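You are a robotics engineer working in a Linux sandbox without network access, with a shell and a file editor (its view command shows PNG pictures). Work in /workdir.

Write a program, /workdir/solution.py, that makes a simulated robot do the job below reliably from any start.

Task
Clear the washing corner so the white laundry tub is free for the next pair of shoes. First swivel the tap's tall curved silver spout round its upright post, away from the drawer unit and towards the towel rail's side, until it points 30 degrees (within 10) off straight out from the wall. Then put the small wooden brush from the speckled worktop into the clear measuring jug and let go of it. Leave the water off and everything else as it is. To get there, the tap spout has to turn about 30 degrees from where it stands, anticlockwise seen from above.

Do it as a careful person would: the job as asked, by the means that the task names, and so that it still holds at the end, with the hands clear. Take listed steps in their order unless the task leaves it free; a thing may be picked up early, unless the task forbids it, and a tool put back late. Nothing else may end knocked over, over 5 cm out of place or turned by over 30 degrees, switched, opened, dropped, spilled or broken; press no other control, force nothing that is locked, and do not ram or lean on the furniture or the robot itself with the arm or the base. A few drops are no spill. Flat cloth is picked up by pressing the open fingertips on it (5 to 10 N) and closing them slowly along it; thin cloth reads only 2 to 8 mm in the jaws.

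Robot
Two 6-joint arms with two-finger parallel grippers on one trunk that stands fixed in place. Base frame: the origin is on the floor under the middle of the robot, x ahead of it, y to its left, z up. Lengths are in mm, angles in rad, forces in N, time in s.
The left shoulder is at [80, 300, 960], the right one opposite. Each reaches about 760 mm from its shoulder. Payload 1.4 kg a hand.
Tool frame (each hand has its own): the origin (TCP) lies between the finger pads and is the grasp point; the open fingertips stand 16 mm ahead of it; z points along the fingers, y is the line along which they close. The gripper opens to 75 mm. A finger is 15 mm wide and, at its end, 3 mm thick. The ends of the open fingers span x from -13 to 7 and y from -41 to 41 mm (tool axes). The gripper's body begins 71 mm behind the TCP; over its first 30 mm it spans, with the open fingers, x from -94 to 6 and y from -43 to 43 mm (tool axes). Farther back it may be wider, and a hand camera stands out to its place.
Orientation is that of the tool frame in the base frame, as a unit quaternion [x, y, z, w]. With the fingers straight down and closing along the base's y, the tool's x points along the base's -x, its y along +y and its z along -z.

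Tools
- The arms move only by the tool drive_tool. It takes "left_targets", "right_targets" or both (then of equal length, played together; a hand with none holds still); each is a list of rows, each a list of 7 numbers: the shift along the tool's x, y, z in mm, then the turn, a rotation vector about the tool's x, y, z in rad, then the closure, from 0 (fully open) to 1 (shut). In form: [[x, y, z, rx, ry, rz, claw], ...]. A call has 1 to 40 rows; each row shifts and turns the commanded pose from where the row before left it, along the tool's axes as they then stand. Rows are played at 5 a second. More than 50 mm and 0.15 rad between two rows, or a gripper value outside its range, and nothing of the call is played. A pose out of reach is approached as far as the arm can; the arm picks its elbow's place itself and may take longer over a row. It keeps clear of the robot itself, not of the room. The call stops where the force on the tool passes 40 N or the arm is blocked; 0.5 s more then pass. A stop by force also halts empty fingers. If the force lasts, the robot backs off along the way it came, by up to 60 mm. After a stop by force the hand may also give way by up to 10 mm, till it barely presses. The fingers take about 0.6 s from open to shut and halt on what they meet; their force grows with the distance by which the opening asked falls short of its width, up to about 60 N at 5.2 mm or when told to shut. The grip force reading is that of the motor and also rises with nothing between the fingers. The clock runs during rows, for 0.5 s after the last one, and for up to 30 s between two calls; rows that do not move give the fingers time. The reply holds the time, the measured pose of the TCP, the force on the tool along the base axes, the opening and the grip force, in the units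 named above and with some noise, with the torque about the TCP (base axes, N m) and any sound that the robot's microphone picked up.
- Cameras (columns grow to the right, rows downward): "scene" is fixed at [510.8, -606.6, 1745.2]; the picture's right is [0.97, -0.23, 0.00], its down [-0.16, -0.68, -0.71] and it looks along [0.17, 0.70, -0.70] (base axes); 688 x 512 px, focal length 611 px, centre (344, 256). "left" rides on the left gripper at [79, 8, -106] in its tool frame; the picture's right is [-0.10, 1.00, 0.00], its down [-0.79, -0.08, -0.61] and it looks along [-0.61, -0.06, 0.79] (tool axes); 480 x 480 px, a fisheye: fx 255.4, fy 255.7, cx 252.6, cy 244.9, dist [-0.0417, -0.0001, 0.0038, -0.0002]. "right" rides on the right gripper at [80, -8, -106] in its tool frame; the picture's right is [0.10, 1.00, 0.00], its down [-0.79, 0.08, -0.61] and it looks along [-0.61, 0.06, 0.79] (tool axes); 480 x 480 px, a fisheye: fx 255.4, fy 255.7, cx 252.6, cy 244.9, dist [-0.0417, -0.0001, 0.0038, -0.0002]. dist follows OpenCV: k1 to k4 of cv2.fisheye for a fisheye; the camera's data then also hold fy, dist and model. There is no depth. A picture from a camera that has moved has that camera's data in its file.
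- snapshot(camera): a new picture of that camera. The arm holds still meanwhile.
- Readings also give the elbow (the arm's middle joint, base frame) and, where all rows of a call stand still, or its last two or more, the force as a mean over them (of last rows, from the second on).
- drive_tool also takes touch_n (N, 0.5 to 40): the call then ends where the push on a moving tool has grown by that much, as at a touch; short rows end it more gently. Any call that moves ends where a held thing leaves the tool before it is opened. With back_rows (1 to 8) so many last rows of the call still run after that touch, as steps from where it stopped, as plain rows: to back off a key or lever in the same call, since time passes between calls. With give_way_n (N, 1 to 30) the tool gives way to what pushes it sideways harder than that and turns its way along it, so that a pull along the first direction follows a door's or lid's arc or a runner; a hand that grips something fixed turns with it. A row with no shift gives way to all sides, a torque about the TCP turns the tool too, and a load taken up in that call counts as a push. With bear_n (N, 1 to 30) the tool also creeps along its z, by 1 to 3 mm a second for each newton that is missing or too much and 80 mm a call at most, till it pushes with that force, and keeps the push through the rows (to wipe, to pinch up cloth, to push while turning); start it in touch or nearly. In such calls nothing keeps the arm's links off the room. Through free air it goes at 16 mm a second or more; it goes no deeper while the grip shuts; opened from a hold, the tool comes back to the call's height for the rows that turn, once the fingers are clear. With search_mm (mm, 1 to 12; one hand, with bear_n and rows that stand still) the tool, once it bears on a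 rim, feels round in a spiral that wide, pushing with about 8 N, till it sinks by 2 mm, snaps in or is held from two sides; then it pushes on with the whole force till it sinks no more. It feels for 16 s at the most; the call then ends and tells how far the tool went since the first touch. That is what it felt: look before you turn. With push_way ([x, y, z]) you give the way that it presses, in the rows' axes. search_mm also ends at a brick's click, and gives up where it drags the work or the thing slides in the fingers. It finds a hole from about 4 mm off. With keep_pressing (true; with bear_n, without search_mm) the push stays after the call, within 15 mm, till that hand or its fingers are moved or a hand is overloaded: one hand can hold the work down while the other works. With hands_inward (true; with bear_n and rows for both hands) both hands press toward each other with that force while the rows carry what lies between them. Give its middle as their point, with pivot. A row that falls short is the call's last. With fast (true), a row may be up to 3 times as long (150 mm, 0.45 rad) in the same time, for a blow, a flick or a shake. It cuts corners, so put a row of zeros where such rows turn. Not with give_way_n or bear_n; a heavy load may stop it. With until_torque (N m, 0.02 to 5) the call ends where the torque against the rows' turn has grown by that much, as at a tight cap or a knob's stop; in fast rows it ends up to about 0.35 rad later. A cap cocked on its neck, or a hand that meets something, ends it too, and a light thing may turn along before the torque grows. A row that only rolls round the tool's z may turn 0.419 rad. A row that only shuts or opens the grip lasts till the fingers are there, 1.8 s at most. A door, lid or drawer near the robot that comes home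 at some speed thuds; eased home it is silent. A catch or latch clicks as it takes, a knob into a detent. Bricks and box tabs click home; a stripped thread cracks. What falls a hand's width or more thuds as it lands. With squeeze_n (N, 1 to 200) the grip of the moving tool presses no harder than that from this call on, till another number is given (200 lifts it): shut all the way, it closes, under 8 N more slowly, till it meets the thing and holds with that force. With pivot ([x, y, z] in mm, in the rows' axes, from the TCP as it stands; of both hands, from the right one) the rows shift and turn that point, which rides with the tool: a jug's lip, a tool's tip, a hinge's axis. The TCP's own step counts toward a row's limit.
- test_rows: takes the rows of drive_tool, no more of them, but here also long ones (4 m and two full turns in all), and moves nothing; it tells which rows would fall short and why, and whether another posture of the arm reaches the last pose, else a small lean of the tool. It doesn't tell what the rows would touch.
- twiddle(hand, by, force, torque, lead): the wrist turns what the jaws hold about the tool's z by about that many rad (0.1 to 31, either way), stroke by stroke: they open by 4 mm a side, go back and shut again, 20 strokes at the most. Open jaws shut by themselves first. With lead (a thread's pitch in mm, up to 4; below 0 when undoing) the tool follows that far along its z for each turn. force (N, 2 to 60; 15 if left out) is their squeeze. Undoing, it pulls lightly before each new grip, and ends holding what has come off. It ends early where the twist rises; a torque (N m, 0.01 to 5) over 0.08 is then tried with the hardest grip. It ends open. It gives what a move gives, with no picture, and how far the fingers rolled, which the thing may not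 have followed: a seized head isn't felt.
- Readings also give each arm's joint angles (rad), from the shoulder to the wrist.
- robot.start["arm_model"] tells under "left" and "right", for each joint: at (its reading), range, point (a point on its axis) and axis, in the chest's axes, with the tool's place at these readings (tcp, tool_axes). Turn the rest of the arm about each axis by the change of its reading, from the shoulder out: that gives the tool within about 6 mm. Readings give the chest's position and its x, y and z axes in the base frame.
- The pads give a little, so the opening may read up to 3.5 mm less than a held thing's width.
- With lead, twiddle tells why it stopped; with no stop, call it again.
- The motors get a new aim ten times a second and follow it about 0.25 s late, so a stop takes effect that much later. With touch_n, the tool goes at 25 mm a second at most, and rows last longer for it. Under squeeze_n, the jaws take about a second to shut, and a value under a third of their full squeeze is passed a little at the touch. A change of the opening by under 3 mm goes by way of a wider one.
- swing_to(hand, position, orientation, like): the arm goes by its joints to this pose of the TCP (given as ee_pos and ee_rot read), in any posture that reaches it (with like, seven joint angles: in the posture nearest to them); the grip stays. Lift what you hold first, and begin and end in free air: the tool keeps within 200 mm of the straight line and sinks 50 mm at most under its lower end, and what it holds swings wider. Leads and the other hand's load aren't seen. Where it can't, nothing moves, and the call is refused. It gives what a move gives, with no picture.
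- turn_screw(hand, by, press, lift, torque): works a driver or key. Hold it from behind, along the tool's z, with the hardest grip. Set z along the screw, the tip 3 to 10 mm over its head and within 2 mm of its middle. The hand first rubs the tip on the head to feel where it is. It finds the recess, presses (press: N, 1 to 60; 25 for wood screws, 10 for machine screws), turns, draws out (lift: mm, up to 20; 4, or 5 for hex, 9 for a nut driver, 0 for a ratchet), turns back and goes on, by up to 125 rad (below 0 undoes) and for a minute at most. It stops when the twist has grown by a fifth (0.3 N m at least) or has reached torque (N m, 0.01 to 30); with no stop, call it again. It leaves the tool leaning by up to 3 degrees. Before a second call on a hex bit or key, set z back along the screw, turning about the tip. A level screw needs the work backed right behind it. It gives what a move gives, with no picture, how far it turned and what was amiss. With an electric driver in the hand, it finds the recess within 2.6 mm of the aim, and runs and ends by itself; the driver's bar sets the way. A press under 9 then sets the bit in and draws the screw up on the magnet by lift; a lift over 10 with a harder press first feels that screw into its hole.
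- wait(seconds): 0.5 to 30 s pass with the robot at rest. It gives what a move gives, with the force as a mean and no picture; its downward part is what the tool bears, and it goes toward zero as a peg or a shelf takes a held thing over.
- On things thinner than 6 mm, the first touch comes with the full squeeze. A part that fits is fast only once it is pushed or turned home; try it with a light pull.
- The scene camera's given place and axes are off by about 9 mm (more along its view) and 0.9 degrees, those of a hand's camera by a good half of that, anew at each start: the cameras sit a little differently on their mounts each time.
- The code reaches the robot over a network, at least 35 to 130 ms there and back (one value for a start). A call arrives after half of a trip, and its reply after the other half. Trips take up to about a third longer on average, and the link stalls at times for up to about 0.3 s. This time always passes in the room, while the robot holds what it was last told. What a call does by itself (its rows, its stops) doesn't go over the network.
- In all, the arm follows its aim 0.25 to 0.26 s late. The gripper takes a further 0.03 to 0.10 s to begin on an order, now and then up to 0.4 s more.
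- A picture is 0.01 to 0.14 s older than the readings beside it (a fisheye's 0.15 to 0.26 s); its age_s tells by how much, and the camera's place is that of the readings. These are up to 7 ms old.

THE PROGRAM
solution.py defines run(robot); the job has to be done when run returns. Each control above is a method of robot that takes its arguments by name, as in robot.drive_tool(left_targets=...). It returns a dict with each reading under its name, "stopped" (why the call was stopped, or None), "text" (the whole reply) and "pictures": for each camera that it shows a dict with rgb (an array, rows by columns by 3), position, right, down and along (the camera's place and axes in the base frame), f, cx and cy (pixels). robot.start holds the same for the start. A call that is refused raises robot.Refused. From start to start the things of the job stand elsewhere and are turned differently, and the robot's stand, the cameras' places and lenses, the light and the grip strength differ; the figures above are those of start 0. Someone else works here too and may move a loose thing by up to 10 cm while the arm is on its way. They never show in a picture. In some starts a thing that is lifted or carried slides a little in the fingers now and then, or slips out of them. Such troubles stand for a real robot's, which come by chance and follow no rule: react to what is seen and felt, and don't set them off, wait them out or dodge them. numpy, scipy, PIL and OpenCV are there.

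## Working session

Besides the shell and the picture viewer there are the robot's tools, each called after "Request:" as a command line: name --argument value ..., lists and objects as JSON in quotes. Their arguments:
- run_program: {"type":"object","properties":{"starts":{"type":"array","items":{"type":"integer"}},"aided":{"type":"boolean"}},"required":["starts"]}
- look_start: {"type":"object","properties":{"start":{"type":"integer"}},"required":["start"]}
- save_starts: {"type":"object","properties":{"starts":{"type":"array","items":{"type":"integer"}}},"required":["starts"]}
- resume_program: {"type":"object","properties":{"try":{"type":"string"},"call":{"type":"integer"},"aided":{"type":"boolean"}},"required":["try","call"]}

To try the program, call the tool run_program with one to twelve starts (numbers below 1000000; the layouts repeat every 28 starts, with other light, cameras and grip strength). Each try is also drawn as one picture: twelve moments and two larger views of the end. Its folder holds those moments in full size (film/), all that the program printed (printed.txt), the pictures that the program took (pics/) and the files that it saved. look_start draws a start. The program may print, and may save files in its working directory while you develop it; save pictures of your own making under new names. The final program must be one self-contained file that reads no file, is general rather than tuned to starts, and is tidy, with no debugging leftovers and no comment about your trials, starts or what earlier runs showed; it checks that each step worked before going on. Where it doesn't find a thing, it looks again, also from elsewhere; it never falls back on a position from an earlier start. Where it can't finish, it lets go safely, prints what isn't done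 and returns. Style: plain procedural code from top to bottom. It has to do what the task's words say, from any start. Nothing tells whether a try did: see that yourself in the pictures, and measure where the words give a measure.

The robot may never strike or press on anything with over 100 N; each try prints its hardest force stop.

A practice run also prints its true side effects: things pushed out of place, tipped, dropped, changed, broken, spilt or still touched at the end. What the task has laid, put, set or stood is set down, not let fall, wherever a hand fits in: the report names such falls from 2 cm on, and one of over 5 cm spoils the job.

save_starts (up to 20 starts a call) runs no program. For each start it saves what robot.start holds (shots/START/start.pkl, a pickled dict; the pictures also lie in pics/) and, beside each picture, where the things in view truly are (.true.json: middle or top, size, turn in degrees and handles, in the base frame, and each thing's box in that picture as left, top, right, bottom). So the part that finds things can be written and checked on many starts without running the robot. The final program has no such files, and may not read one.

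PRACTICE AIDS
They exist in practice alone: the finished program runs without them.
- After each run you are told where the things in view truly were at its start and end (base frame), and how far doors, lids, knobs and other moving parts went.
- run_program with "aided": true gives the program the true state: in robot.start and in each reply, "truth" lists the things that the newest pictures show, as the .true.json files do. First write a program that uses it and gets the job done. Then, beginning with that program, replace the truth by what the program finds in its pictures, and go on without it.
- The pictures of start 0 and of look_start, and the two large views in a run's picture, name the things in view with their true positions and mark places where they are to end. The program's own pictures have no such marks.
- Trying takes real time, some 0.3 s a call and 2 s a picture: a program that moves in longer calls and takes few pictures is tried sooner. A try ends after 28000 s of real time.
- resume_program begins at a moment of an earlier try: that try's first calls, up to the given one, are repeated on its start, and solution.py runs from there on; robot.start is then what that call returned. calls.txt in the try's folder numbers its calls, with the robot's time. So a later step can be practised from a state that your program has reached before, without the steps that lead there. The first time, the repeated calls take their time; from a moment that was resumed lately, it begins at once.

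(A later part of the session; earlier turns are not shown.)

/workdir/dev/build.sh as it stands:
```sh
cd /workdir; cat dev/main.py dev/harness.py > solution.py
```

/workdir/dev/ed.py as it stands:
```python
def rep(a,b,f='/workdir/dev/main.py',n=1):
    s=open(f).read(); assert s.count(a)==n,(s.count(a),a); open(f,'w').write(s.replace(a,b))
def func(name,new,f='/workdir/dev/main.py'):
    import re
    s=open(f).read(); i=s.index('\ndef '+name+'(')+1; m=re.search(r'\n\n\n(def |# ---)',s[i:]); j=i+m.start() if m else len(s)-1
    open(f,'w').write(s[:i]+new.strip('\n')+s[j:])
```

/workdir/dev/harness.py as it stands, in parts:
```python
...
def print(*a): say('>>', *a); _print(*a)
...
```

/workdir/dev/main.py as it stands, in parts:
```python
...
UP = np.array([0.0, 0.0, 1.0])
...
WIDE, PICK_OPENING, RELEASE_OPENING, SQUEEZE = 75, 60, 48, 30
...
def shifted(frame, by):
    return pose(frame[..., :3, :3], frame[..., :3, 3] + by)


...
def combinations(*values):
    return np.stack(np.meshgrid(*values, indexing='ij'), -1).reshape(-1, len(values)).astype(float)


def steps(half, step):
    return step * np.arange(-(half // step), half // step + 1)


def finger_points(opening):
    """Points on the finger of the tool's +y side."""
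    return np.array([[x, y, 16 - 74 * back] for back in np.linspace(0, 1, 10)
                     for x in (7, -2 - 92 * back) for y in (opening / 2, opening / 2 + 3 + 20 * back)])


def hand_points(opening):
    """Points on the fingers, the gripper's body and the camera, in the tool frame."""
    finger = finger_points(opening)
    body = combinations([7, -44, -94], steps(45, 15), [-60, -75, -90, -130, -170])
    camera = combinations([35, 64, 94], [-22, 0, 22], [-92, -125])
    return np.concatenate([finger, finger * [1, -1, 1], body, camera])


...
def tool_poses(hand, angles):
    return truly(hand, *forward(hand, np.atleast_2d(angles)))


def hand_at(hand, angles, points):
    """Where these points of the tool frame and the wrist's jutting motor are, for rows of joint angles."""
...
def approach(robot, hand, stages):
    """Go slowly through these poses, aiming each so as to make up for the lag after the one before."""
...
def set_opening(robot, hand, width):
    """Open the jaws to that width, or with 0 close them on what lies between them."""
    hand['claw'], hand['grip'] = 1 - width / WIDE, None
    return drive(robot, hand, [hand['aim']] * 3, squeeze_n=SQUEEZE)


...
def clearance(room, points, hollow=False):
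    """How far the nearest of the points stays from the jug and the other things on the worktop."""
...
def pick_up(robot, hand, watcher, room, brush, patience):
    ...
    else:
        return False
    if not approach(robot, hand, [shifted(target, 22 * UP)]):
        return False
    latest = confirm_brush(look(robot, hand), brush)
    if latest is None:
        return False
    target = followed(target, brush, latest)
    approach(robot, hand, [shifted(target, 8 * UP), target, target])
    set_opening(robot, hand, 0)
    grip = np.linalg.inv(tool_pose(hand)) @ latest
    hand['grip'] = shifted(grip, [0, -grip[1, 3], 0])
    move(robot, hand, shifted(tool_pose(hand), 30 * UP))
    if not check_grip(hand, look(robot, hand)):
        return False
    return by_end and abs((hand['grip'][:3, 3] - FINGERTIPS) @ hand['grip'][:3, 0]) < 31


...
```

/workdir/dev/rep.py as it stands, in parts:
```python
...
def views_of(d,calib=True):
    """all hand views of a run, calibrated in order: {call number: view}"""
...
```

View /workdir/runs/020_start239/film.png

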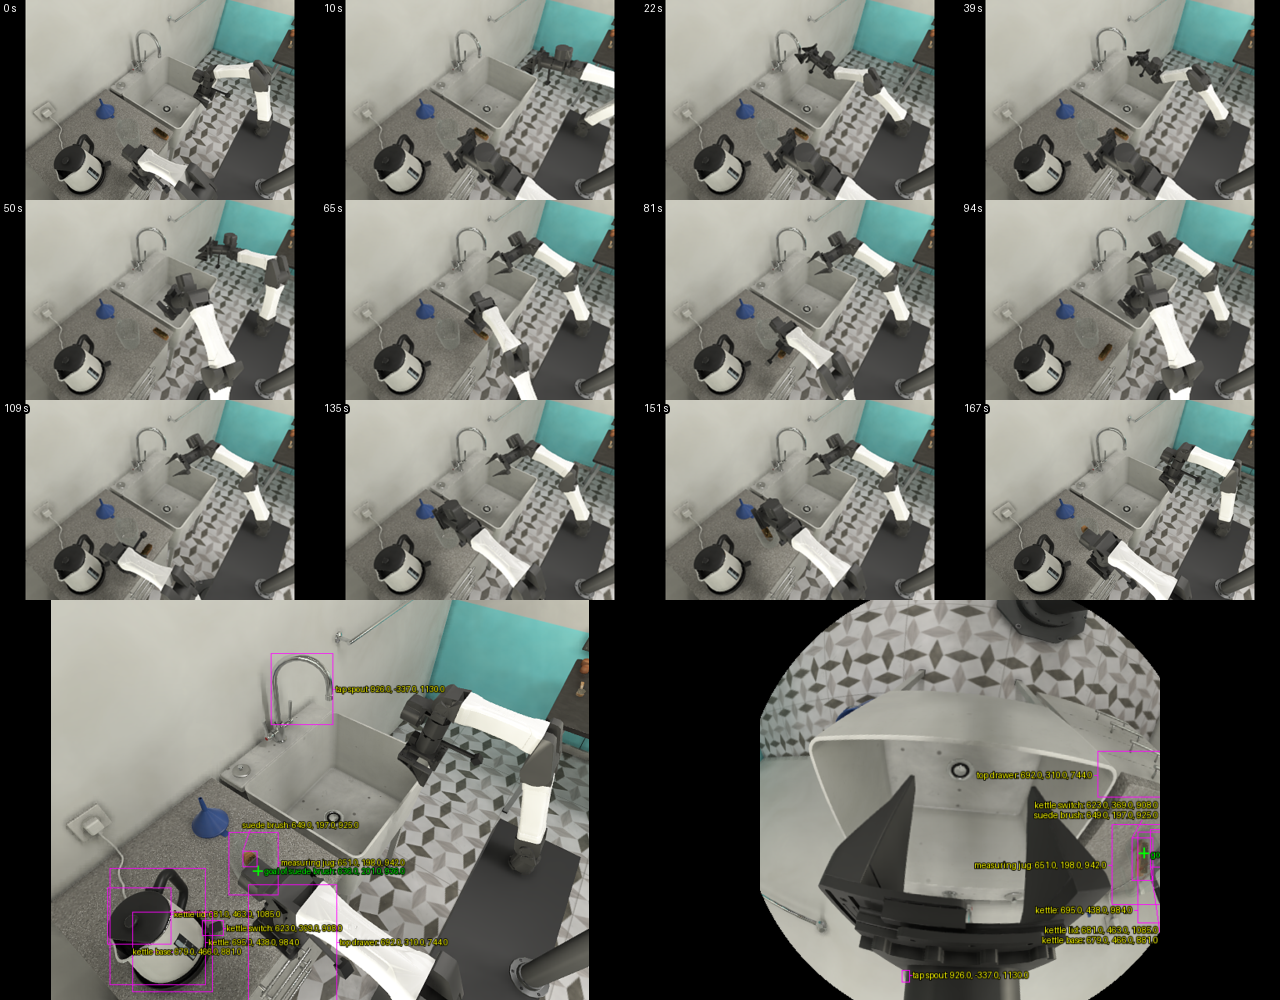

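```bash
cd /workdir/dev; sed -n 66,90p ../runs/020_start239/out.txt | cut -c1-140; cat > t58.py <<'E'
from rep import *
V,H,L=views_of('/workdir/runs/020_start239'); h=H['left']
room={'jug':np.array([628,203,870.]),'handle':np.radians(-12),'top':870,'corner':np.array([400,-200]),'free':np.full((250,380),500.)}
for c in (44,45,46,47):
    r=L[c][2]; q=np.array(r['left_joint angles'])[[0,1,3,4,5,6]]
    P=hand_at(h,q[None],hand_points(r['left_opening']))[0]
    g=np.array([clearance(room,p[None]) for p in P]); i=g.argmin(); T=tool_poses(h,q)[0]
    print(c,T[:3,3],r['left_opening'],g.min(),np.linalg.inv(T)[:3]@np.r_[P[i],1], P[i])
E
python t58.py
```

```text
   #39 snapshot {'camera': 'left'}
confirm_brush 0.1s [521.9  69.1 890. ] -0 up 1.0 err (array([ 1.9, -0.9,  5. ]), np.float64(-0.5))
   #40 68.9 l 3 [512.  65. 895.] F [ 4. -3.  1.] o 60.1 
   #41 71.5 l 4 [512.  65. 894.] F [ 2. -1. -1.] o 33.2 
      TRUTH suede brush [520.0, 70.0, 886.0] 180.0 0 None
   #42 73.1 l 5 [512.  65. 927.] F [-10.   5.  -3.] o 33.2 
      TRUTH suede brush [519.0, 71.0, 919.0] 180.0 0 None
   #43 snapshot {'camera': 'left'}
check_grip 0.1s [-8.   0.   2.5] t -13 world err [ 2.3 -1.7  3.8] offs [ 0.2  0.2  0.2  2.3  0.3 -1.6]
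plan_set_down 1.6s [521.4 215.4 890.6] z [ 15. -22. -96.] x [ -3.  97. -23.]
   #44 81.4 l 28 [520. 214. 919.] F [ 1. -0.  2.] o 33.2 
      TRUTH suede brush [521.0, 204.0, 913.0] 94.0 8 None
   #45 82.8 l 4 [520. 215. 903.] F [-1.  0.  2.] o 33.2 
      TRUTH suede brush [521.0, 206.0, 896.0] 94.0 8 None
   #46 84.0 l 3 [520. 215. 895.] F [1. 0. 2.] o 33.2 
      TRUTH suede brush [522.0, 206.0, 888.0] 94.0 8 None
   #47 85.6 l 4 [527. 215. 896.] F [1. 0. 2.] o 60.1 
      TRUTH suede brush [520.0, 206.0, 885.0] 93.0 0 None
      TRUTH measuring jug [652.0, 200.0, 942.0] -12.0 0 None
   #48 89.1 l 14 [ 522.  215. 1115.] F [-6.  1. -5.] o 60.2 
   #49 92.1 l 12 [ 460.  199. 1122.] F [ 8. -1.  8.] o 60.2 
   #50 snapshot {'camera': 'left'}
   #51 94.4 l 7 [ 478.   37. 1127.] F [-3.  2. -3.] o 60.2 
   #52 snapshot {'camera': 'left'}
   #53 97.4 l 11 [ 471.  342. 1122.] F [ 4. -0.  2.] o 60.2 
44 [522.6 215.3 915.5] 33.2 13.277041238447175 [-44.  45. -60.] [558.8 188.  989.7]
45 [521.7 216.5 898.8] 33.2 14.935816507234826 [-44.  45. -60.] [558.1 189.1 972.8]
46 [522.3 216.3 890.3] 33.2 15.103676376949949 [-44.  45. -60.] [558.6 189.  964.4]
47 [528.6 216.1 891.3] 60.1 11.121263642473544 [-44.  45. -60.] [562.6 188.6 966.4]
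```

```bash
cd /workdir/dev; cat > p10.py <<'E'
from ed import *
rep("""    return np.array([[x, y, 16 - 74 * back] for back in np.linspace(0, 1, 10)
                     for x in (7, -2 - 92 * back) for y in (opening / 2, opening / 2 + 3 + 20 * back)])""",
"""    return np.array([[x, y, 16 - 74 * back] for back in np.linspace(0, 1, 10)
                     for x in np.linspace(7, -2 - 92 * back, 2 + int(3 * back))
                     for y in (opening / 2, opening / 2 + 3 + 20 * back)])""")
rep("body = combinations([7, -44, -94], steps(45, 15)","body = combinations([7, -27, -60, -94], steps(45, 15)")
rep("""        approach(robot, hand, [shifted(target, 8 * UP), target, target])
    set_opening(robot, hand, PICK_OPENING)
""","""        approach(robot, hand, [shifted(target, 8 * UP), target, target])
    set_opening(robot, hand, RELEASE_OPENING)
""")
E
python p10.py; python t58.py; sh build.sh
```

```text
44 [522.6 215.3 915.5] 33.2 12.489880432808 [-27.  45. -60.] [558.2 204.5 986. ]
45 [521.7 216.5 898.8] 33.2 14.44938515285616 [-27.  45. -60.] [557.6 205.7 969.1]
46 [522.3 216.3 890.3] 33.2 14.579729133621157 [-27.  45. -60.] [558.1 205.6 960.7]
47 [528.6 216.1 891.3] 60.1 2.9964178878303187 [-43.5  53.  -58. ] [570.9 189.1 965.8]
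```

Request:
run_program --starts '[211,212,213,214,215,216,217,218,219,220,221,222]' --aided true

```text
start 211: the program ran to its end; ended at 170 s after 93 calls; force stops 0; side effects: none; picture: runs/021_start211/film.png
truly, at the start (base frame, mm): tap spout middle [917.0, -300.0, 1130.0], turned to 0.0 degrees (shut 0.0, open 60.0); suede brush middle [520.0, 70.0, 885.0], turned -180.0 degrees; measuring jug middle [642.0, 200.0, 942.0], turned -12.0 degrees; kettle switch middle [623.0, 369.0, 908.0], turned to 0.0 degrees (shut 0.0, open 14.0); kettle base middle [679.0, 466.0, 881.0], turned -60.0 degrees; top drawer middle [692.0, 310.0, 744.0], slid to 0.0 (shut 0.0, open 445.0); kettle middle [695.0, 438.0, 984.0], turned -60.0 degrees; second drawer middle [692.0, 310.0, 609.0], slid to 0.0 (shut 0.0, open 445.0)
truly, at the end (base frame, mm): tap spout middle [927.0, -338.0, 1130.0], turned to 29.1 degrees (shut 0.0, open 60.0); suede brush middle [642.0, 198.0, 925.0], turned -15.0 degrees; measuring jug middle [642.0, 200.0, 942.0], turned -11.0 degrees; kettle switch middle [623.0, 369.0, 908.0], turned to 0.0 degrees (shut 0.0, open 14.0); kettle lid middle [681.0, 463.0, 1085.0], turned to -0.0 degrees (shut 0.0, open 82.0); kettle middle [695.0, 438.0, 984.0], turned -60.0 degrees; kettle base middle [679.0, 466.0, 881.0], turned -60.0 degrees; top drawer middle [692.0, 310.0, 744.0], slid to 0.0 (shut 0.0, open 445.0)
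truly, parts that move: tap spout turns from 0 (shut) to 60 (open) degrees: 0 at the start, 0 to 29.1 on the way, 29.1 at the end; kettle switch turns from 0 (shut) to 14 (open) degrees: 0 at the start, 0 to 0 on the way, 0 at the end; top drawer slides from 0 (shut) to 445 (open) mm: 0 at the start, 0 to 0 on the way, 0 at the end; second drawer slides from 0 (shut) to 445 (open) mm: 0 at the start, 0 to 0 on the way, 0 at the end; kettle lid turns from 0 (shut) to 82 (open) degrees: -0 at the start, -0 to -0 on the way, -0 at the end; hot tap turns from 0 (shut) to 85 (open) degrees: 0 at the start, 0 to 0 on the way, 0 at the end; cold tap turns from 0 (shut) to 85 (open) degrees: -0 at the start, -0 to -0 on the way, -0 at the end
The spout stands at 1 degrees.
The spout stands at 30 degrees.
Done: the spout is turned and the brush is in the jug.

start 212: the program ran to its end; ended at 173 s after 93 calls; force stops 0; side effects: none; picture: runs/021_start212/film.png
truly, at the start (base frame, mm): tap spout middle [917.0, -300.0, 1130.0], turned to 0.0 degrees (shut 0.0, open 60.0); suede brush middle [520.0, 70.0, 885.0], turned -180.0 degrees; measuring jug middle [681.0, 190.0, 942.0], turned 107.0 degrees; kettle switch middle [623.0, 369.0, 908.0], turned to 0.0 degrees (shut 0.0, open 14.0); top drawer middle [692.0, 310.0, 744.0], slid to 0.0 (shut 0.0, open 445.0); kettle base middle [679.0, 466.0, 881.0], turned -60.0 degrees; kettle middle [695.0, 438.0, 984.0], turned -60.0 degrees; kettle lid middle [681.0, 463.0, 1085.0], turned to -0.0 degrees (shut 0.0, open 82.0); second drawer middle [692.0, 310.0, 609.0], slid to 0.0 (shut 0.0, open 445.0)
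truly, at the end (base frame, mm): tap spout middle [928.0, -339.0, 1130.0], turned to 30.1 degrees (shut 0.0, open 60.0); suede brush middle [665.0, 178.0, 920.0], turned 169.0 degrees; measuring jug middle [680.0, 190.0, 942.0], turned 107.0 degrees; kettle switch middle [623.0, 369.0, 908.0], turned to 0.0 degrees (shut 0.0, open 14.0); kettle lid middle [681.0, 463.0, 1085.0], turned to -0.0 degrees (shut 0.0, open 82.0); kettle middle [695.0, 438.0, 984.0], turned -60.0 degrees; kettle base middle [679.0, 466.0, 881.0], turned -60.0 degrees; top drawer middle [692.0, 310.0, 744.0], slid to 0.0 (shut 0.0, open 445.0)
truly, parts that move: tap spout turns from 0 (shut) to 60 (open) degrees: 0 at the start, 0 to 30.1 on the way, 30.1 at the end; kettle switch turns from 0 (shut) to 14 (open) degrees: 0 at the start, 0 to 0 on the way, 0 at the end; top drawer slides from 0 (shut) to 445 (open) mm: 0 at the start, 0 to 0 on the way, 0 at the end; kettle lid turns from 0 (shut) to 82 (open) degrees: -0 at the start, -0 to -0 on the way, -0 at the end; second drawer slides from 0 (shut) to 445 (open) mm: 0 at the start, 0 to 0 on the way, 0 at the end; hot tap turns from 0 (shut) to 85 (open) degrees: 0 at the start, 0 to 0 on the way, 0 at the end; cold tap turns from 0 (shut) to 85 (open) degrees: -0 at the start, -0 to -0 on the way, -0 at the end
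The spout stands at 0 degrees.
The spout stands at 30 degrees.
Done: the spout is turned and the brush is in the jug.

start 213: the program ran to its end; ended at 172 s after 93 calls; force stops 0; side effects: none; picture: runs/021_start213/film.png
truly, at the start (base frame, mm): tap spout middle [917.0, -300.0, 1130.0], turned to 0.0 degrees (shut 0.0, open 60.0); suede brush middle [539.0, 57.0, 885.0], turned -5.0 degrees; measuring jug middle [600.0, 197.0, 942.0], turned 29.0 degrees; kettle switch middle [623.0, 369.0, 908.0], turned to 0.0 degrees (shut 0.0, open 14.0); kettle base middle [679.0, 466.0, 881.0], turned -60.0 degrees; top drawer middle [692.0, 310.0, 744.0], slid to 0.0 (shut 0.0, open 445.0); kettle middle [695.0, 438.0, 984.0], turned -60.0 degrees; kettle lid middle [681.0, 463.0, 1085.0], turned to -0.0 degrees (shut 0.0, open 82.0); second drawer middle [692.0, 310.0, 609.0], slid to 0.0 (shut 0.0, open 445.0)
truly, at the end (base frame, mm): tap spout middle [928.0, -340.0, 1130.0], turned to 30.6 degrees (shut 0.0, open 60.0); suede brush middle [597.0, 180.0, 925.0], turned 170.0 degrees; measuring jug middle [600.0, 197.0, 942.0], turned 29.0 degrees; kettle switch middle [623.0, 369.0, 908.0], turned to 0.0 degrees (shut 0.0, open 14.0); kettle lid middle [681.0, 463.0, 1085.0], turned to -0.0 degrees (shut 0.0, open 82.0); kettle middle [695.0, 438.0, 984.0], turned -60.0 degrees; kettle base middle [679.0, 466.0, 881.0], turned -60.0 degrees; top drawer middle [692.0, 310.0, 744.0], slid to 0.0 (shut 0.0, open 445.0)
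truly, parts that move: tap spout turns from 0 (shut) to 60 (open) degrees: 0 at the start, 0 to 30.6 on the way, 30.6 at the end; kettle switch turns from 0 (shut) to 14 (open) degrees: 0 at the start, 0 to 0 on the way, 0 at the end; top drawer slides from 0 (shut) to 445 (open) mm: 0 at the start, 0 to 0 on the way, 0 at the end; kettle lid turns from 0 (shut) to 82 (open) degrees: -0 at the start, -0 to -0 on the way, -0 at the end; second drawer slides from 0 (shut) to 445 (open) mm: 0 at the start, 0 to 0 on the way, 0 at the end; hot tap turns from 0 (shut) to 85 (open) degrees: 0 at the start, 0 to 0 on the way, 0 at the end; cold tap turns from 0 (shut) to 85 (open) degrees: -0 at the start, -0 to -0 on the way, -0 at the end; third drawer slides from 0 (shut) to 445 (open) mm: 0 at the start, 0 to 0 on the way, 0 at the end
The spout stands at 0 degrees.
The spout stands at 31 degrees.
Done: the spout is turned and the brush is in the jug.

start 214: the program ran to its end; ended at 173 s after 92 calls; force stops 0; side effects: none; picture: runs/021_start214/film.png
truly, at the start (base frame, mm): tap spout middle [917.0, -300.0, 1130.0], turned to 0.0 degrees (shut 0.0, open 60.0); suede brush middle [563.0, 40.0, 885.0], turned -4.0 degrees; measuring jug middle [555.0, 174.0, 942.0], turned 179.0 degrees; kettle switch middle [623.0, 369.0, 908.0], turned to 0.0 degrees (shut 0.0, open 14.0); top drawer middle [692.0, 310.0, 744.0], slid to 0.0 (shut 0.0, open 445.0); kettle base middle [679.0, 466.0, 881.0], turned -60.0 degrees; kettle middle [695.0, 438.0, 984.0], turned -60.0 degrees; kettle lid middle [681.0, 463.0, 1085.0], turned to -0.0 degrees (shut 0.0, open 82.0); second drawer middle [692.0, 310.0, 609.0], slid to 0.0 (shut 0.0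, open 445.0)
truly, at the end (base frame, mm): tap spout middle [927.0, -338.0, 1130.0], turned to 29.3 degrees (shut 0.0, open 60.0); suede brush middle [582.0, 162.0, 926.0], turned 149.0 degrees; measuring jug middle [555.0, 173.0, 942.0], turned 179.0 degrees; kettle switch middle [623.0, 369.0, 908.0], turned to 0.0 degrees (shut 0.0, open 14.0); kettle lid middle [681.0, 463.0, 1085.0], turned to -0.0 degrees (shut 0.0, open 82.0); kettle middle [695.0, 438.0, 984.0], turned -60.0 degrees; kettle base middle [679.0, 466.0, 881.0], turned -60.0 degrees; top drawer middle [692.0, 310.0, 744.0], slid to 0.0 (shut 0.0, open 445.0)
truly, parts that move: tap spout turns from 0 (shut) to 60 (open) degrees: 0 at the start, 0 to 29.3 on the way, 29.3 at the end; kettle switch turns from 0 (shut) to 14 (open) degrees: 0 at the start, 0 to 0 on the way, 0 at the end; top drawer slides from 0 (shut) to 445 (open) mm: 0 at the start, 0 to 0 on the way, 0 at the end; kettle lid turns from 0 (shut) to 82 (open) degrees: -0 at the start, -0 to -0 on the way, -0 at the end; second drawer slides from 0 (shut) to 445 (open) mm: 0 at the start, 0 to 0 on the way, 0 at the end; hot tap turns from 0 (shut) to 85 (open) degrees: 0 at the start, 0 to 0 on the way, 0 at the end; cold tap turns from 0 (shut) to 85 (open) degrees: -0 at the start, -0 to -0 on the way, -0 at the end; third drawer slides from 0 (shut) to 445 (open) mm: 0 at the start, 0 to 0 on the way, 0 at the end
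The spout stands at 0 degrees.
The spout stands at 30 degrees.
Done: the spout is turned and the brush is in the jug.

start 215: the program ran to its end; ended at 162 s after 93 calls; force stops 0; side effects: none; picture: runs/021_start215/film.png
truly, at the start (base frame, mm): tap spout middle [917.0, -300.0, 1130.0], turned to 0.0 degrees (shut 0.0, open 60.0); suede brush middle [508.0, 203.0, 885.0], turned -40.0 degrees; measuring jug middle [679.0, 190.0, 942.0], turned -7.0 degrees; kettle switch middle [623.0, 369.0, 908.0], turned to 0.0 degrees (shut 0.0, open 14.0); top drawer middle [692.0, 310.0, 744.0], slid to 0.0 (shut 0.0, open 445.0); kettle base middle [679.0, 466.0, 881.0], turned -60.0 degrees; kettle middle [695.0, 438.0, 984.0], turned -60.0 degrees; kettle lid middle [681.0, 463.0, 1085.0], turned to -0.0 degrees (shut 0.0, open 82.0); second drawer middle [692.0, 310.0, 609.0], slid to 0.0 (shut 0.0, open 445.0)
truly, at the end (base frame, mm): tap spout middle [926.0, -336.0, 1130.0], turned to 27.8 degrees (shut 0.0, open 60.0); suede brush middle [681.0, 183.0, 926.0], turned 174.0 degrees; measuring jug middle [675.0, 188.0, 942.0], turned -7.0 degrees; kettle switch middle [623.0, 369.0, 908.0], turned to 0.0 degrees (shut 0.0, open 14.0); kettle lid middle [681.0, 463.0, 1085.0], turned to -0.0 degrees (shut 0.0, open 82.0); kettle middle [695.0, 438.0, 984.0], turned -60.0 degrees; kettle base middle [679.0, 466.0, 881.0], turned -60.0 degrees; top drawer middle [692.0, 310.0, 744.0], slid to 0.0 (shut 0.0, open 445.0)
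truly, parts that move: tap spout turns from 0 (shut) to 60 (open) degrees: 0 at the start, 0 to 27.8 on the way, 27.8 at the end; kettle switch turns from 0 (shut) to 14 (open) degrees: 0 at the start, 0 to 0 on the way, 0 at the end; top drawer slides from 0 (shut) to 445 (open) mm: 0 at the start, 0 to 0 on the way, 0 at the end; kettle lid turns from 0 (shut) to 82 (open) degrees: -0 at the start, -0 to -0 on the way, -0 at the end; second drawer slides from 0 (shut) to 445 (open) mm: 0 at the start, 0 to 0 on the way, 0 at the end; hot tap turns from 0 (shut) to 85 (open) degrees: 0 at the start, 0 to 0 on the way, 0 at the end; cold tap turns from 0 (shut) to 85 (open) degrees: -0 at the start, -0 to -0 on the way, -0 at the end
The spout stands at 0 degrees.
The spout stands at 28 degrees.
Done: the spout is turned and the brush is in the jug.

start 216: the program ran to its end; ended at 164 s after 93 calls; force stops 0; side effects: none; picture: runs/021_start216/film.png
truly, at the start (base frame, mm): tap spout middle [917.0, -250.0, 1130.0], turned to 0.0 degrees (shut 0.0, open 60.0); suede brush middle [559.0, 209.0, 885.0], turned -38.0 degrees; measuring jug middle [689.0, 212.0, 942.0], turned 85.0 degrees; kettle switch middle [623.0, 419.0, 908.0], turned to 0.0 degrees (shut 0.0, open 14.0); top drawer middle [692.0, 360.0, 744.0], slid to 0.0 (shut 0.0, open 445.0); kettle base middle [679.0, 516.0, 881.0], turned -60.0 degrees; kettle middle [695.0, 488.0, 984.0], turned -60.0 degrees; second drawer middle [692.0, 360.0, 609.0], slid to 0.0 (shut 0.0, open 445.0)
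truly, at the end (base frame, mm): tap spout middle [927.0, -289.0, 1130.0], turned to 29.8 degrees (shut 0.0, open 60.0); suede brush middle [670.0, 206.0, 923.0], turned -25.0 degrees; measuring jug middle [688.0, 211.0, 942.0], turned 85.0 degrees; kettle switch middle [623.0, 419.0, 908.0], turned to 0.0 degrees (shut 0.0, open 14.0); kettle lid middle [681.0, 513.0, 1085.0], turned to -0.0 degrees (shut 0.0, open 82.0); kettle middle [695.0, 488.0, 984.0], turned -60.0 degrees; kettle base middle [679.0, 516.0, 881.0], turned -60.0 degrees; top drawer middle [692.0, 360.0, 744.0], slid to 0.0 (shut 0.0, open 445.0)
truly, parts that move: tap spout turns from 0 (shut) to 60 (open) degrees: 0 at the start, 0 to 29.8 on the way, 29.8 at the end; kettle switch turns from 0 (shut) to 14 (open) degrees: 0 at the start, 0 to 0 on the way, 0 at the end; top drawer slides from 0 (shut) to 445 (open) mm: 0 at the start, 0 to 0 on the way, 0 at the end; second drawer slides from 0 (shut) to 445 (open) mm: 0 at the start, 0 to 0 on the way, 0 at the end; kettle lid turns from 0 (shut) to 82 (open) degrees: -0 at the start, -0 to -0 on the way, -0 at the end; hot tap turns from 0 (shut) to 85 (open) degrees: 0 at the start, 0 to 0 on the way, 0 at the end; cold tap turns from 0 (shut) to 85 (open) degrees: -0 at the start, -0 to -0 on the way, -0 at the end
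The spout stands at 1 degrees.
The spout stands at 28 degrees.
Done: the spout is turned and the brush is in the jug.

start 217: the program ran to its end; ended at 154 s after 88 calls; force stops 0; side effects: none; picture: runs/021_start217/film.png
truly, at the start (base frame, mm): tap spout middle [917.0, -250.0, 1130.0], turned to 0.0 degrees (shut 0.0, open 60.0); suede brush middle [503.0, 182.0, 885.0], turned -90.0 degrees; measuring jug middle [680.0, 238.0, 942.0], turned -178.0 degrees; kettle switch middle [623.0, 419.0, 908.0], turned to 0.0 degrees (shut 0.0, open 14.0); top drawer middle [692.0, 360.0, 744.0], slid to 0.0 (shut 0.0, open 445.0); kettle base middle [679.0, 516.0, 881.0], turned -60.0 degrees; kettle middle [695.0, 488.0, 984.0], turned -60.0 degrees; kettle lid middle [681.0, 513.0, 1085.0], turned to -0.0 degrees (shut 0.0, open 82.0); second drawer middle [692.0, 360.0, 609.0], slid to 0.0 (shut 0.0, open 445.0)
truly, at the end (base frame, mm): tap spout middle [924.0, -281.0, 1130.0], turned to 23.4 degrees (shut 0.0, open 60.0); suede brush middle [669.0, 225.0, 924.0], turned -11.0 degrees; measuring jug middle [680.0, 238.0, 942.0], turned -178.0 degrees; kettle switch middle [623.0, 419.0, 908.0], turned to 0.0 degrees (shut 0.0, open 14.0); kettle lid middle [681.0, 513.0, 1085.0], turned to -0.0 degrees (shut 0.0, open 82.0); kettle middle [695.0, 488.0, 984.0], turned -60.0 degrees; kettle base middle [679.0, 516.0, 881.0], turned -60.0 degrees; top drawer middle [692.0, 360.0, 744.0], slid to 0.0 (shut 0.0, open 445.0)
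truly, parts that move: tap spout turns from 0 (shut) to 60 (open) degrees: 0 at the start, 0 to 23.4 on the way, 23.4 at the end; kettle switch turns from 0 (shut) to 14 (open) degrees: 0 at the start, 0 to 0 on the way, 0 at the end; top drawer slides from 0 (shut) to 445 (open) mm: 0 at the start, 0 to 0 on the way, 0 at the end; kettle lid turns from 0 (shut) to 82 (open) degrees: -0 at the start, -0 to -0 on the way, -0 at the end; second drawer slides from 0 (shut) to 445 (open) mm: 0 at the start, 0 to 0 on the way, 0 at the end; hot tap turns from 0 (shut) to 85 (open) degrees: 0 at the start, 0 to 0 on the way, 0 at the end; cold tap turns from 0 (shut) to 85 (open) degrees: -0 at the start, -0 to -0 on the way, -0 at the end
The spout stands at 0 degrees.
The spout stands at 22 degrees.
The spout stands at 23 degrees.
Done: the spout is turned and the brush is in the jug.

start 218: the program ran to its end; ended at 169 s after 94 calls; force stops 0; side effects: none; picture: runs/021_start218/film.png
truly, at the start (base frame, mm): tap spout middle [917.0, -300.0, 1130.0], turned to 0.0 degrees (shut 0.0, open 60.0); suede brush middle [520.0, 70.0, 885.0], turned -180.0 degrees; measuring jug middle [697.0, 100.0, 942.0], turned -123.0 degrees; top drawer middle [692.0, 310.0, 744.0], slid to 0.0 (shut 0.0, open 445.0); kettle base middle [679.0, 466.0, 881.0], turned -60.0 degrees; kettle middle [695.0, 438.0, 984.0], turned -60.0 degrees; kettle lid middle [681.0, 463.0, 1085.0], turned to -0.0 degrees (shut 0.0, open 82.0); second drawer middle [692.0, 310.0, 609.0], slid to 0.0 (shut 0.0, open 445.0)
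truly, at the end (base frame, mm): tap spout middle [927.0, -338.0, 1130.0], turned to 29.4 degrees (shut 0.0, open 60.0); suede brush middle [695.0, 128.0, 922.0], turned 104.0 degrees; measuring jug middle [696.0, 100.0, 942.0], turned -123.0 degrees; kettle switch middle [623.0, 369.0, 908.0], turned to 0.0 degrees (shut 0.0, open 14.0); kettle lid middle [681.0, 463.0, 1085.0], turned to -0.0 degrees (shut 0.0, open 82.0); kettle middle [695.0, 438.0, 984.0], turned -60.0 degrees; kettle base middle [679.0, 466.0, 881.0], turned -60.0 degrees; top drawer middle [692.0, 310.0, 744.0], slid to 0.0 (shut 0.0, open 445.0)
truly, parts that move: tap spout turns from 0 (shut) to 60 (open) degrees: 0 at the start, 0 to 29.4 on the way, 29.4 at the end; top drawer slides from 0 (shut) to 445 (open) mm: 0 at the start, 0 to 0 on the way, 0 at the end; kettle lid turns from 0 (shut) to 82 (open) degrees: -0 at the start, -0 to -0 on the way, -0 at the end; second drawer slides from 0 (shut) to 445 (open) mm: 0 at the start, 0 to 0 on the way, 0 at the end; kettle switch turns from 0 (shut) to 14 (open) degrees: 0 at the start, 0 to 0 on the way, 0 at the end; hot tap turns from 0 (shut) to 85 (open) degrees: 0 at the start, 0 to 0 on the way, 0 at the end; cold tap turns from 0 (shut) to 85 (open) degrees: -0 at the start, -0 to -0 on the way, -0 at the end
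The spout stands at 0 degrees.
The spout stands at 29 degrees.
Done: the spout is turned and the brush is in the jug.

start 219: the program ran to its end; ended at 123 s after 68 calls; force stops 0; side effects: none; picture: runs/021_start219/film.png
truly, at the start (base frame, mm): tap spout middle [917.0, -300.0, 1130.0], turned to 0.0 degrees (shut 0.0, open 60.0); suede brush middle [527.0, 151.0, 885.0], turned -80.0 degrees; measuring jug middle [671.0, 144.0, 942.0], turned 72.0 degrees; kettle switch middle [623.0, 369.0, 908.0], turned to 0.0 degrees (shut 0.0, open 14.0); kettle base middle [679.0, 466.0, 881.0], turned -60.0 degrees; top drawer middle [692.0, 310.0, 744.0], slid to 0.0 (shut 0.0, open 445.0); kettle middle [695.0, 438.0, 984.0], turned -60.0 degrees; kettle lid middle [681.0, 463.0, 1085.0], turned to -0.0 degrees (shut 0.0, open 82.0); second drawer middle [692.0, 310.0, 609.0], slid to 0.0 (shut 0.0, open 445.0)
truly, at the end (base frame, mm): tap spout middle [927.0, -337.0, 1130.0], turned to 28.7 degrees (shut 0.0, open 60.0); suede brush middle [643.0, 130.0, 923.0], turned -5.0 degrees; measuring jug middle [671.0, 144.0, 942.0], turned 72.0 degrees; kettle switch middle [623.0, 369.0, 908.0], turned to 0.0 degrees (shut 0.0, open 14.0); kettle lid middle [681.0, 463.0, 1085.0], turned to -0.0 degrees (shut 0.0, open 82.0); kettle middle [695.0, 438.0, 984.0], turned -60.0 degrees; kettle base middle [679.0, 466.0, 881.0], turned -60.0 degrees; top drawer middle [692.0, 310.0, 744.0], slid to 0.0 (shut 0.0, open 445.0)
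truly, parts that move: tap spout turns from 0 (shut) to 60 (open) degrees: 0 at the start, 0 to 28.7 on the way, 28.7 at the end; kettle switch turns from 0 (shut) to 14 (open) degrees: 0 at the start, 0 to 0 on the way, 0 at the end; top drawer slides from 0 (shut) to 445 (open) mm: 0 at the start, 0 to 0 on the way, 0 at the end; kettle lid turns from 0 (shut) to 82 (open) degrees: -0 at the start, -0 to -0 on the way, -0 at the end; second drawer slides from 0 (shut) to 445 (open) mm: 0 at the start, 0 to 0 on the way, 0 at the end; hot tap turns from 0 (shut) to 85 (open) degrees: 0 at the start, 0 to 0 on the way, 0 at the end; cold tap turns from 0 (shut) to 85 (open) degrees: -0 at the start, -0 to -0 on the way, -0 at the end
The spout stands at 0 degrees.
The spout stands at 29 degrees.
Done: the spout is turned and the brush is in the jug.

start 220: the program ran to its end; ended at 172 s after 92 calls; force stops 0; side effects: none; picture: runs/021_start220/film.png
truly, at the start (base frame, mm): tap spout middle [917.0, -300.0, 1130.0], turned to 0.0 degrees (shut 0.0, open 60.0); suede brush middle [520.0, 70.0, 885.0], turned -180.0 degrees; measuring jug middle [631.0, 202.0, 942.0], turned 22.0 degrees; kettle switch middle [623.0, 369.0, 908.0], turned to 0.0 degrees (shut 0.0, open 14.0); top drawer middle [692.0, 310.0, 744.0], slid to 0.0 (shut 0.0, open 445.0); kettle base middle [679.0, 466.0, 881.0], turned -60.0 degrees; kettle middle [695.0, 438.0, 984.0], turned -60.0 degrees; kettle lid middle [681.0, 463.0, 1085.0], turned to -0.0 degrees (shut 0.0, open 82.0); second drawer middle [692.0, 310.0, 609.0], slid to 0.0 (shut 0.0, open 445.0)
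truly, at the end (base frame, mm): tap spout middle [927.0, -338.0, 1130.0], turned to 29.4 degrees (shut 0.0, open 60.0); suede brush middle [630.0, 194.0, 925.0], turned -12.0 degrees; measuring jug middle [631.0, 201.0, 942.0], turned 22.0 degrees; kettle switch middle [623.0, 369.0, 908.0], turned to 0.0 degrees (shut 0.0, open 14.0); kettle lid middle [681.0, 463.0, 1085.0], turned to -0.0 degrees (shut 0.0, open 82.0); kettle middle [695.0, 438.0, 984.0], turned -60.0 degrees; kettle base middle [679.0, 466.0, 881.0], turned -60.0 degrees; top drawer middle [692.0, 310.0, 744.0], slid to 0.0 (shut 0.0, open 445.0)
truly, parts that move: tap spout turns from 0 (shut) to 60 (open) degrees: 0 at the start, 0 to 29.4 on the way, 29.4 at the end; kettle switch turns from 0 (shut) to 14 (open) degrees: 0 at the start, 0 to 0 on the way, 0 at the end; top drawer slides from 0 (shut) to 445 (open) mm: 0 at the start, 0 to 0 on the way, 0 at the end; kettle lid turns from 0 (shut) to 82 (open) degrees: -0 at the start, -0 to -0 on the way, -0 at the end; second drawer slides from 0 (shut) to 445 (open) mm: 0 at the start, 0 to 0 on the way, 0 at the end; hot tap turns from 0 (shut) to 85 (open) degrees: 0 at the start, 0 to 0 on the way, 0 at the end; cold tap turns from 0 (shut) to 85 (open) degrees: -0 at the start, -0 to -0 on the way, -0 at the end; third drawer slides from 0 (shut) to 445 (open) mm: 0 at the start, 0 to 0 on the way, 0 at the end
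The spout stands at 0 degrees.
The spout stands at 31 degrees.
Done: the spout is turned and the brush is in the jug.

start 221: the program ran to its end; ended at 161 s after 93 calls; force stops 0; side effects: none; picture: runs/021_start221/film.png
truly, at the start (base frame, mm): tap spout middle [917.0, -300.0, 1130.0], turned to 0.0 degrees (shut 0.0, open 60.0); suede brush middle [536.0, 111.0, 885.0], turned -70.0 degrees; measuring jug middle [675.0, 92.0, 942.0], turned 92.0 degrees; kettle switch middle [623.0, 369.0, 908.0], turned to 0.0 degrees (shut 0.0, open 14.0); kettle base middle [679.0, 466.0, 881.0], turned -60.0 degrees; top drawer middle [692.0, 310.0, 744.0], slid to 0.0 (shut 0.0, open 445.0); kettle middle [695.0, 438.0, 984.0], turned -60.0 degrees; kettle lid middle [681.0, 463.0, 1085.0], turned to -0.0 degrees (shut 0.0, open 82.0); second drawer middle [692.0, 310.0, 609.0], slid to 0.0 (shut 0.0, open 445.0)
truly, at the end (base frame, mm): tap spout middle [926.0, -336.0, 1130.0], turned to 27.6 degrees (shut 0.0, open 60.0); suede brush middle [663.0, 73.0, 918.0], turned -3.0 degrees; measuring jug middle [674.0, 92.0, 942.0], turned 92.0 degrees; kettle switch middle [623.0, 369.0, 908.0], turned to 0.0 degrees (shut 0.0, open 14.0); kettle lid middle [681.0, 463.0, 1085.0], turned to -0.0 degrees (shut 0.0, open 82.0); kettle middle [695.0, 438.0, 984.0], turned -60.0 degrees; kettle base middle [679.0, 466.0, 881.0], turned -60.0 degrees; top drawer middle [692.0, 310.0, 744.0], slid to 0.0 (shut 0.0, open 445.0)
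truly, parts that move: tap spout turns from 0 (shut) to 60 (open) degrees: 0 at the start, 0 to 27.6 on the way, 27.6 at the end; kettle switch turns from 0 (shut) to 14 (open) degrees: 0 at the start, 0 to 0 on the way, 0 at the end; top drawer slides from 0 (shut) to 445 (open) mm: 0 at the start, 0 to 0 on the way, 0 at the end; kettle lid turns from 0 (shut) to 82 (open) degrees: -0 at the start, -0 to -0 on the way, -0 at the end; second drawer slides from 0 (shut) to 445 (open) mm: 0 at the start, 0 to 0 on the way, 0 at the end; hot tap turns from 0 (shut) to 85 (open) degrees: 0 at the start, 0 to 0 on the way, 0 at the end; cold tap turns from 0 (shut) to 85 (open) degrees: -0 at the start, -0 to -0 on the way, -0 at the end
The spout stands at 0 degrees.
The spout stands at 28 degrees.
Done: the spout is turned and the brush is in the jug.

start 222: the program ran to its end; ended at 167 s after 94 calls; force stops 0; side effects: none; picture: runs/021_start222/film.png
truly, at the start (base frame, mm): tap spout middle [917.0, -250.0, 1130.0], turned to 0.0 degrees (shut 0.0, open 60.0); suede brush middle [520.0, 120.0, 885.0], turned -180.0 degrees; measuring jug middle [699.0, 243.0, 942.0], turned -16.0 degrees; top drawer middle [692.0, 360.0, 744.0], slid to 0.0 (shut 0.0, open 445.0); kettle base middle [679.0, 516.0, 881.0], turned -60.0 degrees; kettle middle [695.0, 488.0, 984.0], turned -60.0 degrees; kettle lid middle [681.0, 513.0, 1085.0], turned to -0.0 degrees (shut 0.0, open 82.0); second drawer middle [692.0, 360.0, 609.0], slid to 0.0 (shut 0.0, open 445.0)
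truly, at the end (base frame, mm): tap spout middle [927.0, -288.0, 1130.0], turned to 29.1 degrees (shut 0.0, open 60.0); suede brush middle [663.0, 250.0, 920.0], turned 177.0 degrees; measuring jug middle [698.0, 243.0, 942.0], turned -16.0 degrees; kettle switch middle [623.0, 419.0, 908.0], turned to 0.0 degrees (shut 0.0, open 14.0); kettle lid middle [681.0, 513.0, 1085.0], turned to -0.0 degrees (shut 0.0, open 82.0); kettle middle [695.0, 488.0, 984.0], turned -60.0 degrees; kettle base middle [679.0, 516.0, 881.0], turned -60.0 degrees; top drawer middle [692.0, 360.0, 744.0], slid to 0.0 (shut 0.0, open 445.0)
truly, parts that move: tap spout turns from 0 (shut) to 60 (open) degrees: 0 at the start, 0 to 29.1 on the way, 29.1 at the end; top drawer slides from 0 (shut) to 445 (open) mm: 0 at the start, 0 to 0 on the way, 0 at the end; kettle lid turns from 0 (shut) to 82 (open) degrees: -0 at the start, -0 to -0 on the way, -0 at the end; second drawer slides from 0 (shut) to 445 (open) mm: 0 at the start, 0 to 0 on the way, 0 at the end; kettle switch turns from 0 (shut) to 14 (open) degrees: 0 at the start, 0 to 0 on the way, 0 at the end; hot tap turns from 0 (shut) to 85 (open) degrees: 0 at the start, 0 to 0 on the way, 0 at the end; cold tap turns from 0 (shut) to 85 (open) degrees: -0 at the start, -0 to -0 on the way, -0 at the end
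The spout stands at 0 degrees.
The spout stands at 27 degrees.
Done: the spout is turned and the brush is in the jug.
```

```bash
cd /workdir/dev; cat > t59.py <<'E'
import sys,re,glob,numpy as np
for d in sorted(sum([glob.glob('/workdir/runs/'+p+'*/out.txt') for p in sys.argv[1:]],[])):
    errs=[];falls=[];notes=[];jug=None;last=''
    for l in open(d):
        l=l.replace('np.float64','').replace('array','')
        if re.match(r'\s+#',l): last=l.split()[0]+(' o'+l.split(' o ')[1].split()[0] if ' o ' in l else '')
        if l.startswith('check_grip'):
            m=re.search(r'world err \[(.*?)\]',l)
            if m: errs.append(np.abs(np.array(m[1].split(),float)).max())
        if l.startswith('plan_lowering') and 'fall' in l: falls.append(l.split()[-1])
        if l.startswith('>>') and 'spout' not in l: notes.append(l[3:30].strip())
        if 'TRUTH measuring' in l:
            p=np.array(re.search(r'\[(.*?)\]',l)[1].split(','),float)
            if jug is not None and np.linalg.norm(p-jug)>2.5: notes.append('jug%+d@%s'%(np.linalg.norm(p-jug),last))
            jug=p
        if l.startswith('find_handle'):
            a,b=l.split()[2:4]; e=(float(a)-float(b)+180)%360-180
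            if abs(e)>15: notes.append('handle%+d'%e)
    print(d[14:-8],'griperr %.0f'%max(errs+[0]),'fall',*falls,*notes)
E
python t59.py 011 012 013 019 020 021
```

```text
011_start18 griperr 7 fall 20.0
011_start57 griperr 9 fall 46.0 52.0 The left hand stopped: stop The brush is not in the jaw handle-104 The left hand stopped: stop The brush is not in the jaw handle+28 jug+3@#88 o60.3 jug+6@#145 o60.3 jug+5@#146 o60.3 Not done: the brush is not
011_start60 griperr 2 fall 53.0 jug+89@#31 o60.2 The jug may have been moved
011_start61 griperr 3 fall 20.0 18.0 The jug may have been moved
011_start62 griperr 4 fall 48.0
011_start64 griperr 4 fall 46.0
011_start65 griperr 2 fall Not done: the brush is not
011_start66 griperr 6 fall 44.0
012_start57 griperr 4 fall 61.0 handle-104
012_start65 griperr 3 fall 52.0
012_start67 griperr 2 fall 52.0
012_start68 griperr 5 fall 57.0
012_start69 griperr 6 fall 62.0
012_start70 griperr 4 fall 53.0 jug+3@#80 o47.8
013_start71 griperr 5 fall 65.0 jug+6@#106 o48.1 handle+171
013_start72 griperr 4 fall 37.0
013_start73 griperr 2 fall 17.0
013_start75 griperr 3 fall 41.0 37.0
013_start76 griperr 5 fall 43.0
013_start77 griperr 0 fall The right hand stopped: sto The right hand stopped: sto The right hand stopped: out
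013_start79 griperr 4 fall 44.0 41.0
013_start80 griperr 4 fall 35.0 jug+4@#81 o48.2
013_start81 griperr 4 fall 50.0
013_start82 griperr 4 fall 49.0
013_start83 griperr 4 fall 14.0 jug+5@#60 o60.5 The jug may have been moved
019_start105 griperr 3 fall 48.0 handle+174
019_start77 griperr 4 fall 56.0 handle+166
019_start78 griperr 4 fall 57.0
019_start91 griperr 2 fall 59.0 handle-98
020_start225 griperr 3 fall 57.0 handle-144
020_start226 griperr 6 fall 15.0
020_start227 griperr 4 fall 44.0
020_start231 griperr 2 fall 59.0
020_start235 griperr 3 fall 57.0
020_start238 griperr 5 fall 57.0
020_start239 griperr 4 fall 14.0 jug+10@#47 o60.1
020_start241 griperr 2 fall 15.0
020_start242 griperr 10 fall 15.0 The jug may have been moved
020_start245 griperr 4 fall 49.0
020_start248 griperr 3 fall 15.0
020_start251 griperr 6 fall 11.0
021_start211 griperr 4 fall 14.0
021_start212 griperr 3 fall 44.0
021_start213 griperr 3 fall 15.0
021_start214 griperr 5 fall 16.0
021_start215 griperr 2 fall 24.0 jug+4@#82 o48.2
021_start216 griperr 5 fall 44.0
021_start217 griperr 4 fall 52.0 49.0
021_start218 griperr 4 fall 53.0
021_start219 griperr 3 fall 48.0
021_start220 griperr 4 fall 15.0
021_start221 griperr 4 fall 47.0
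021_start222 griperr 6 fall 48.0 handle-24
```

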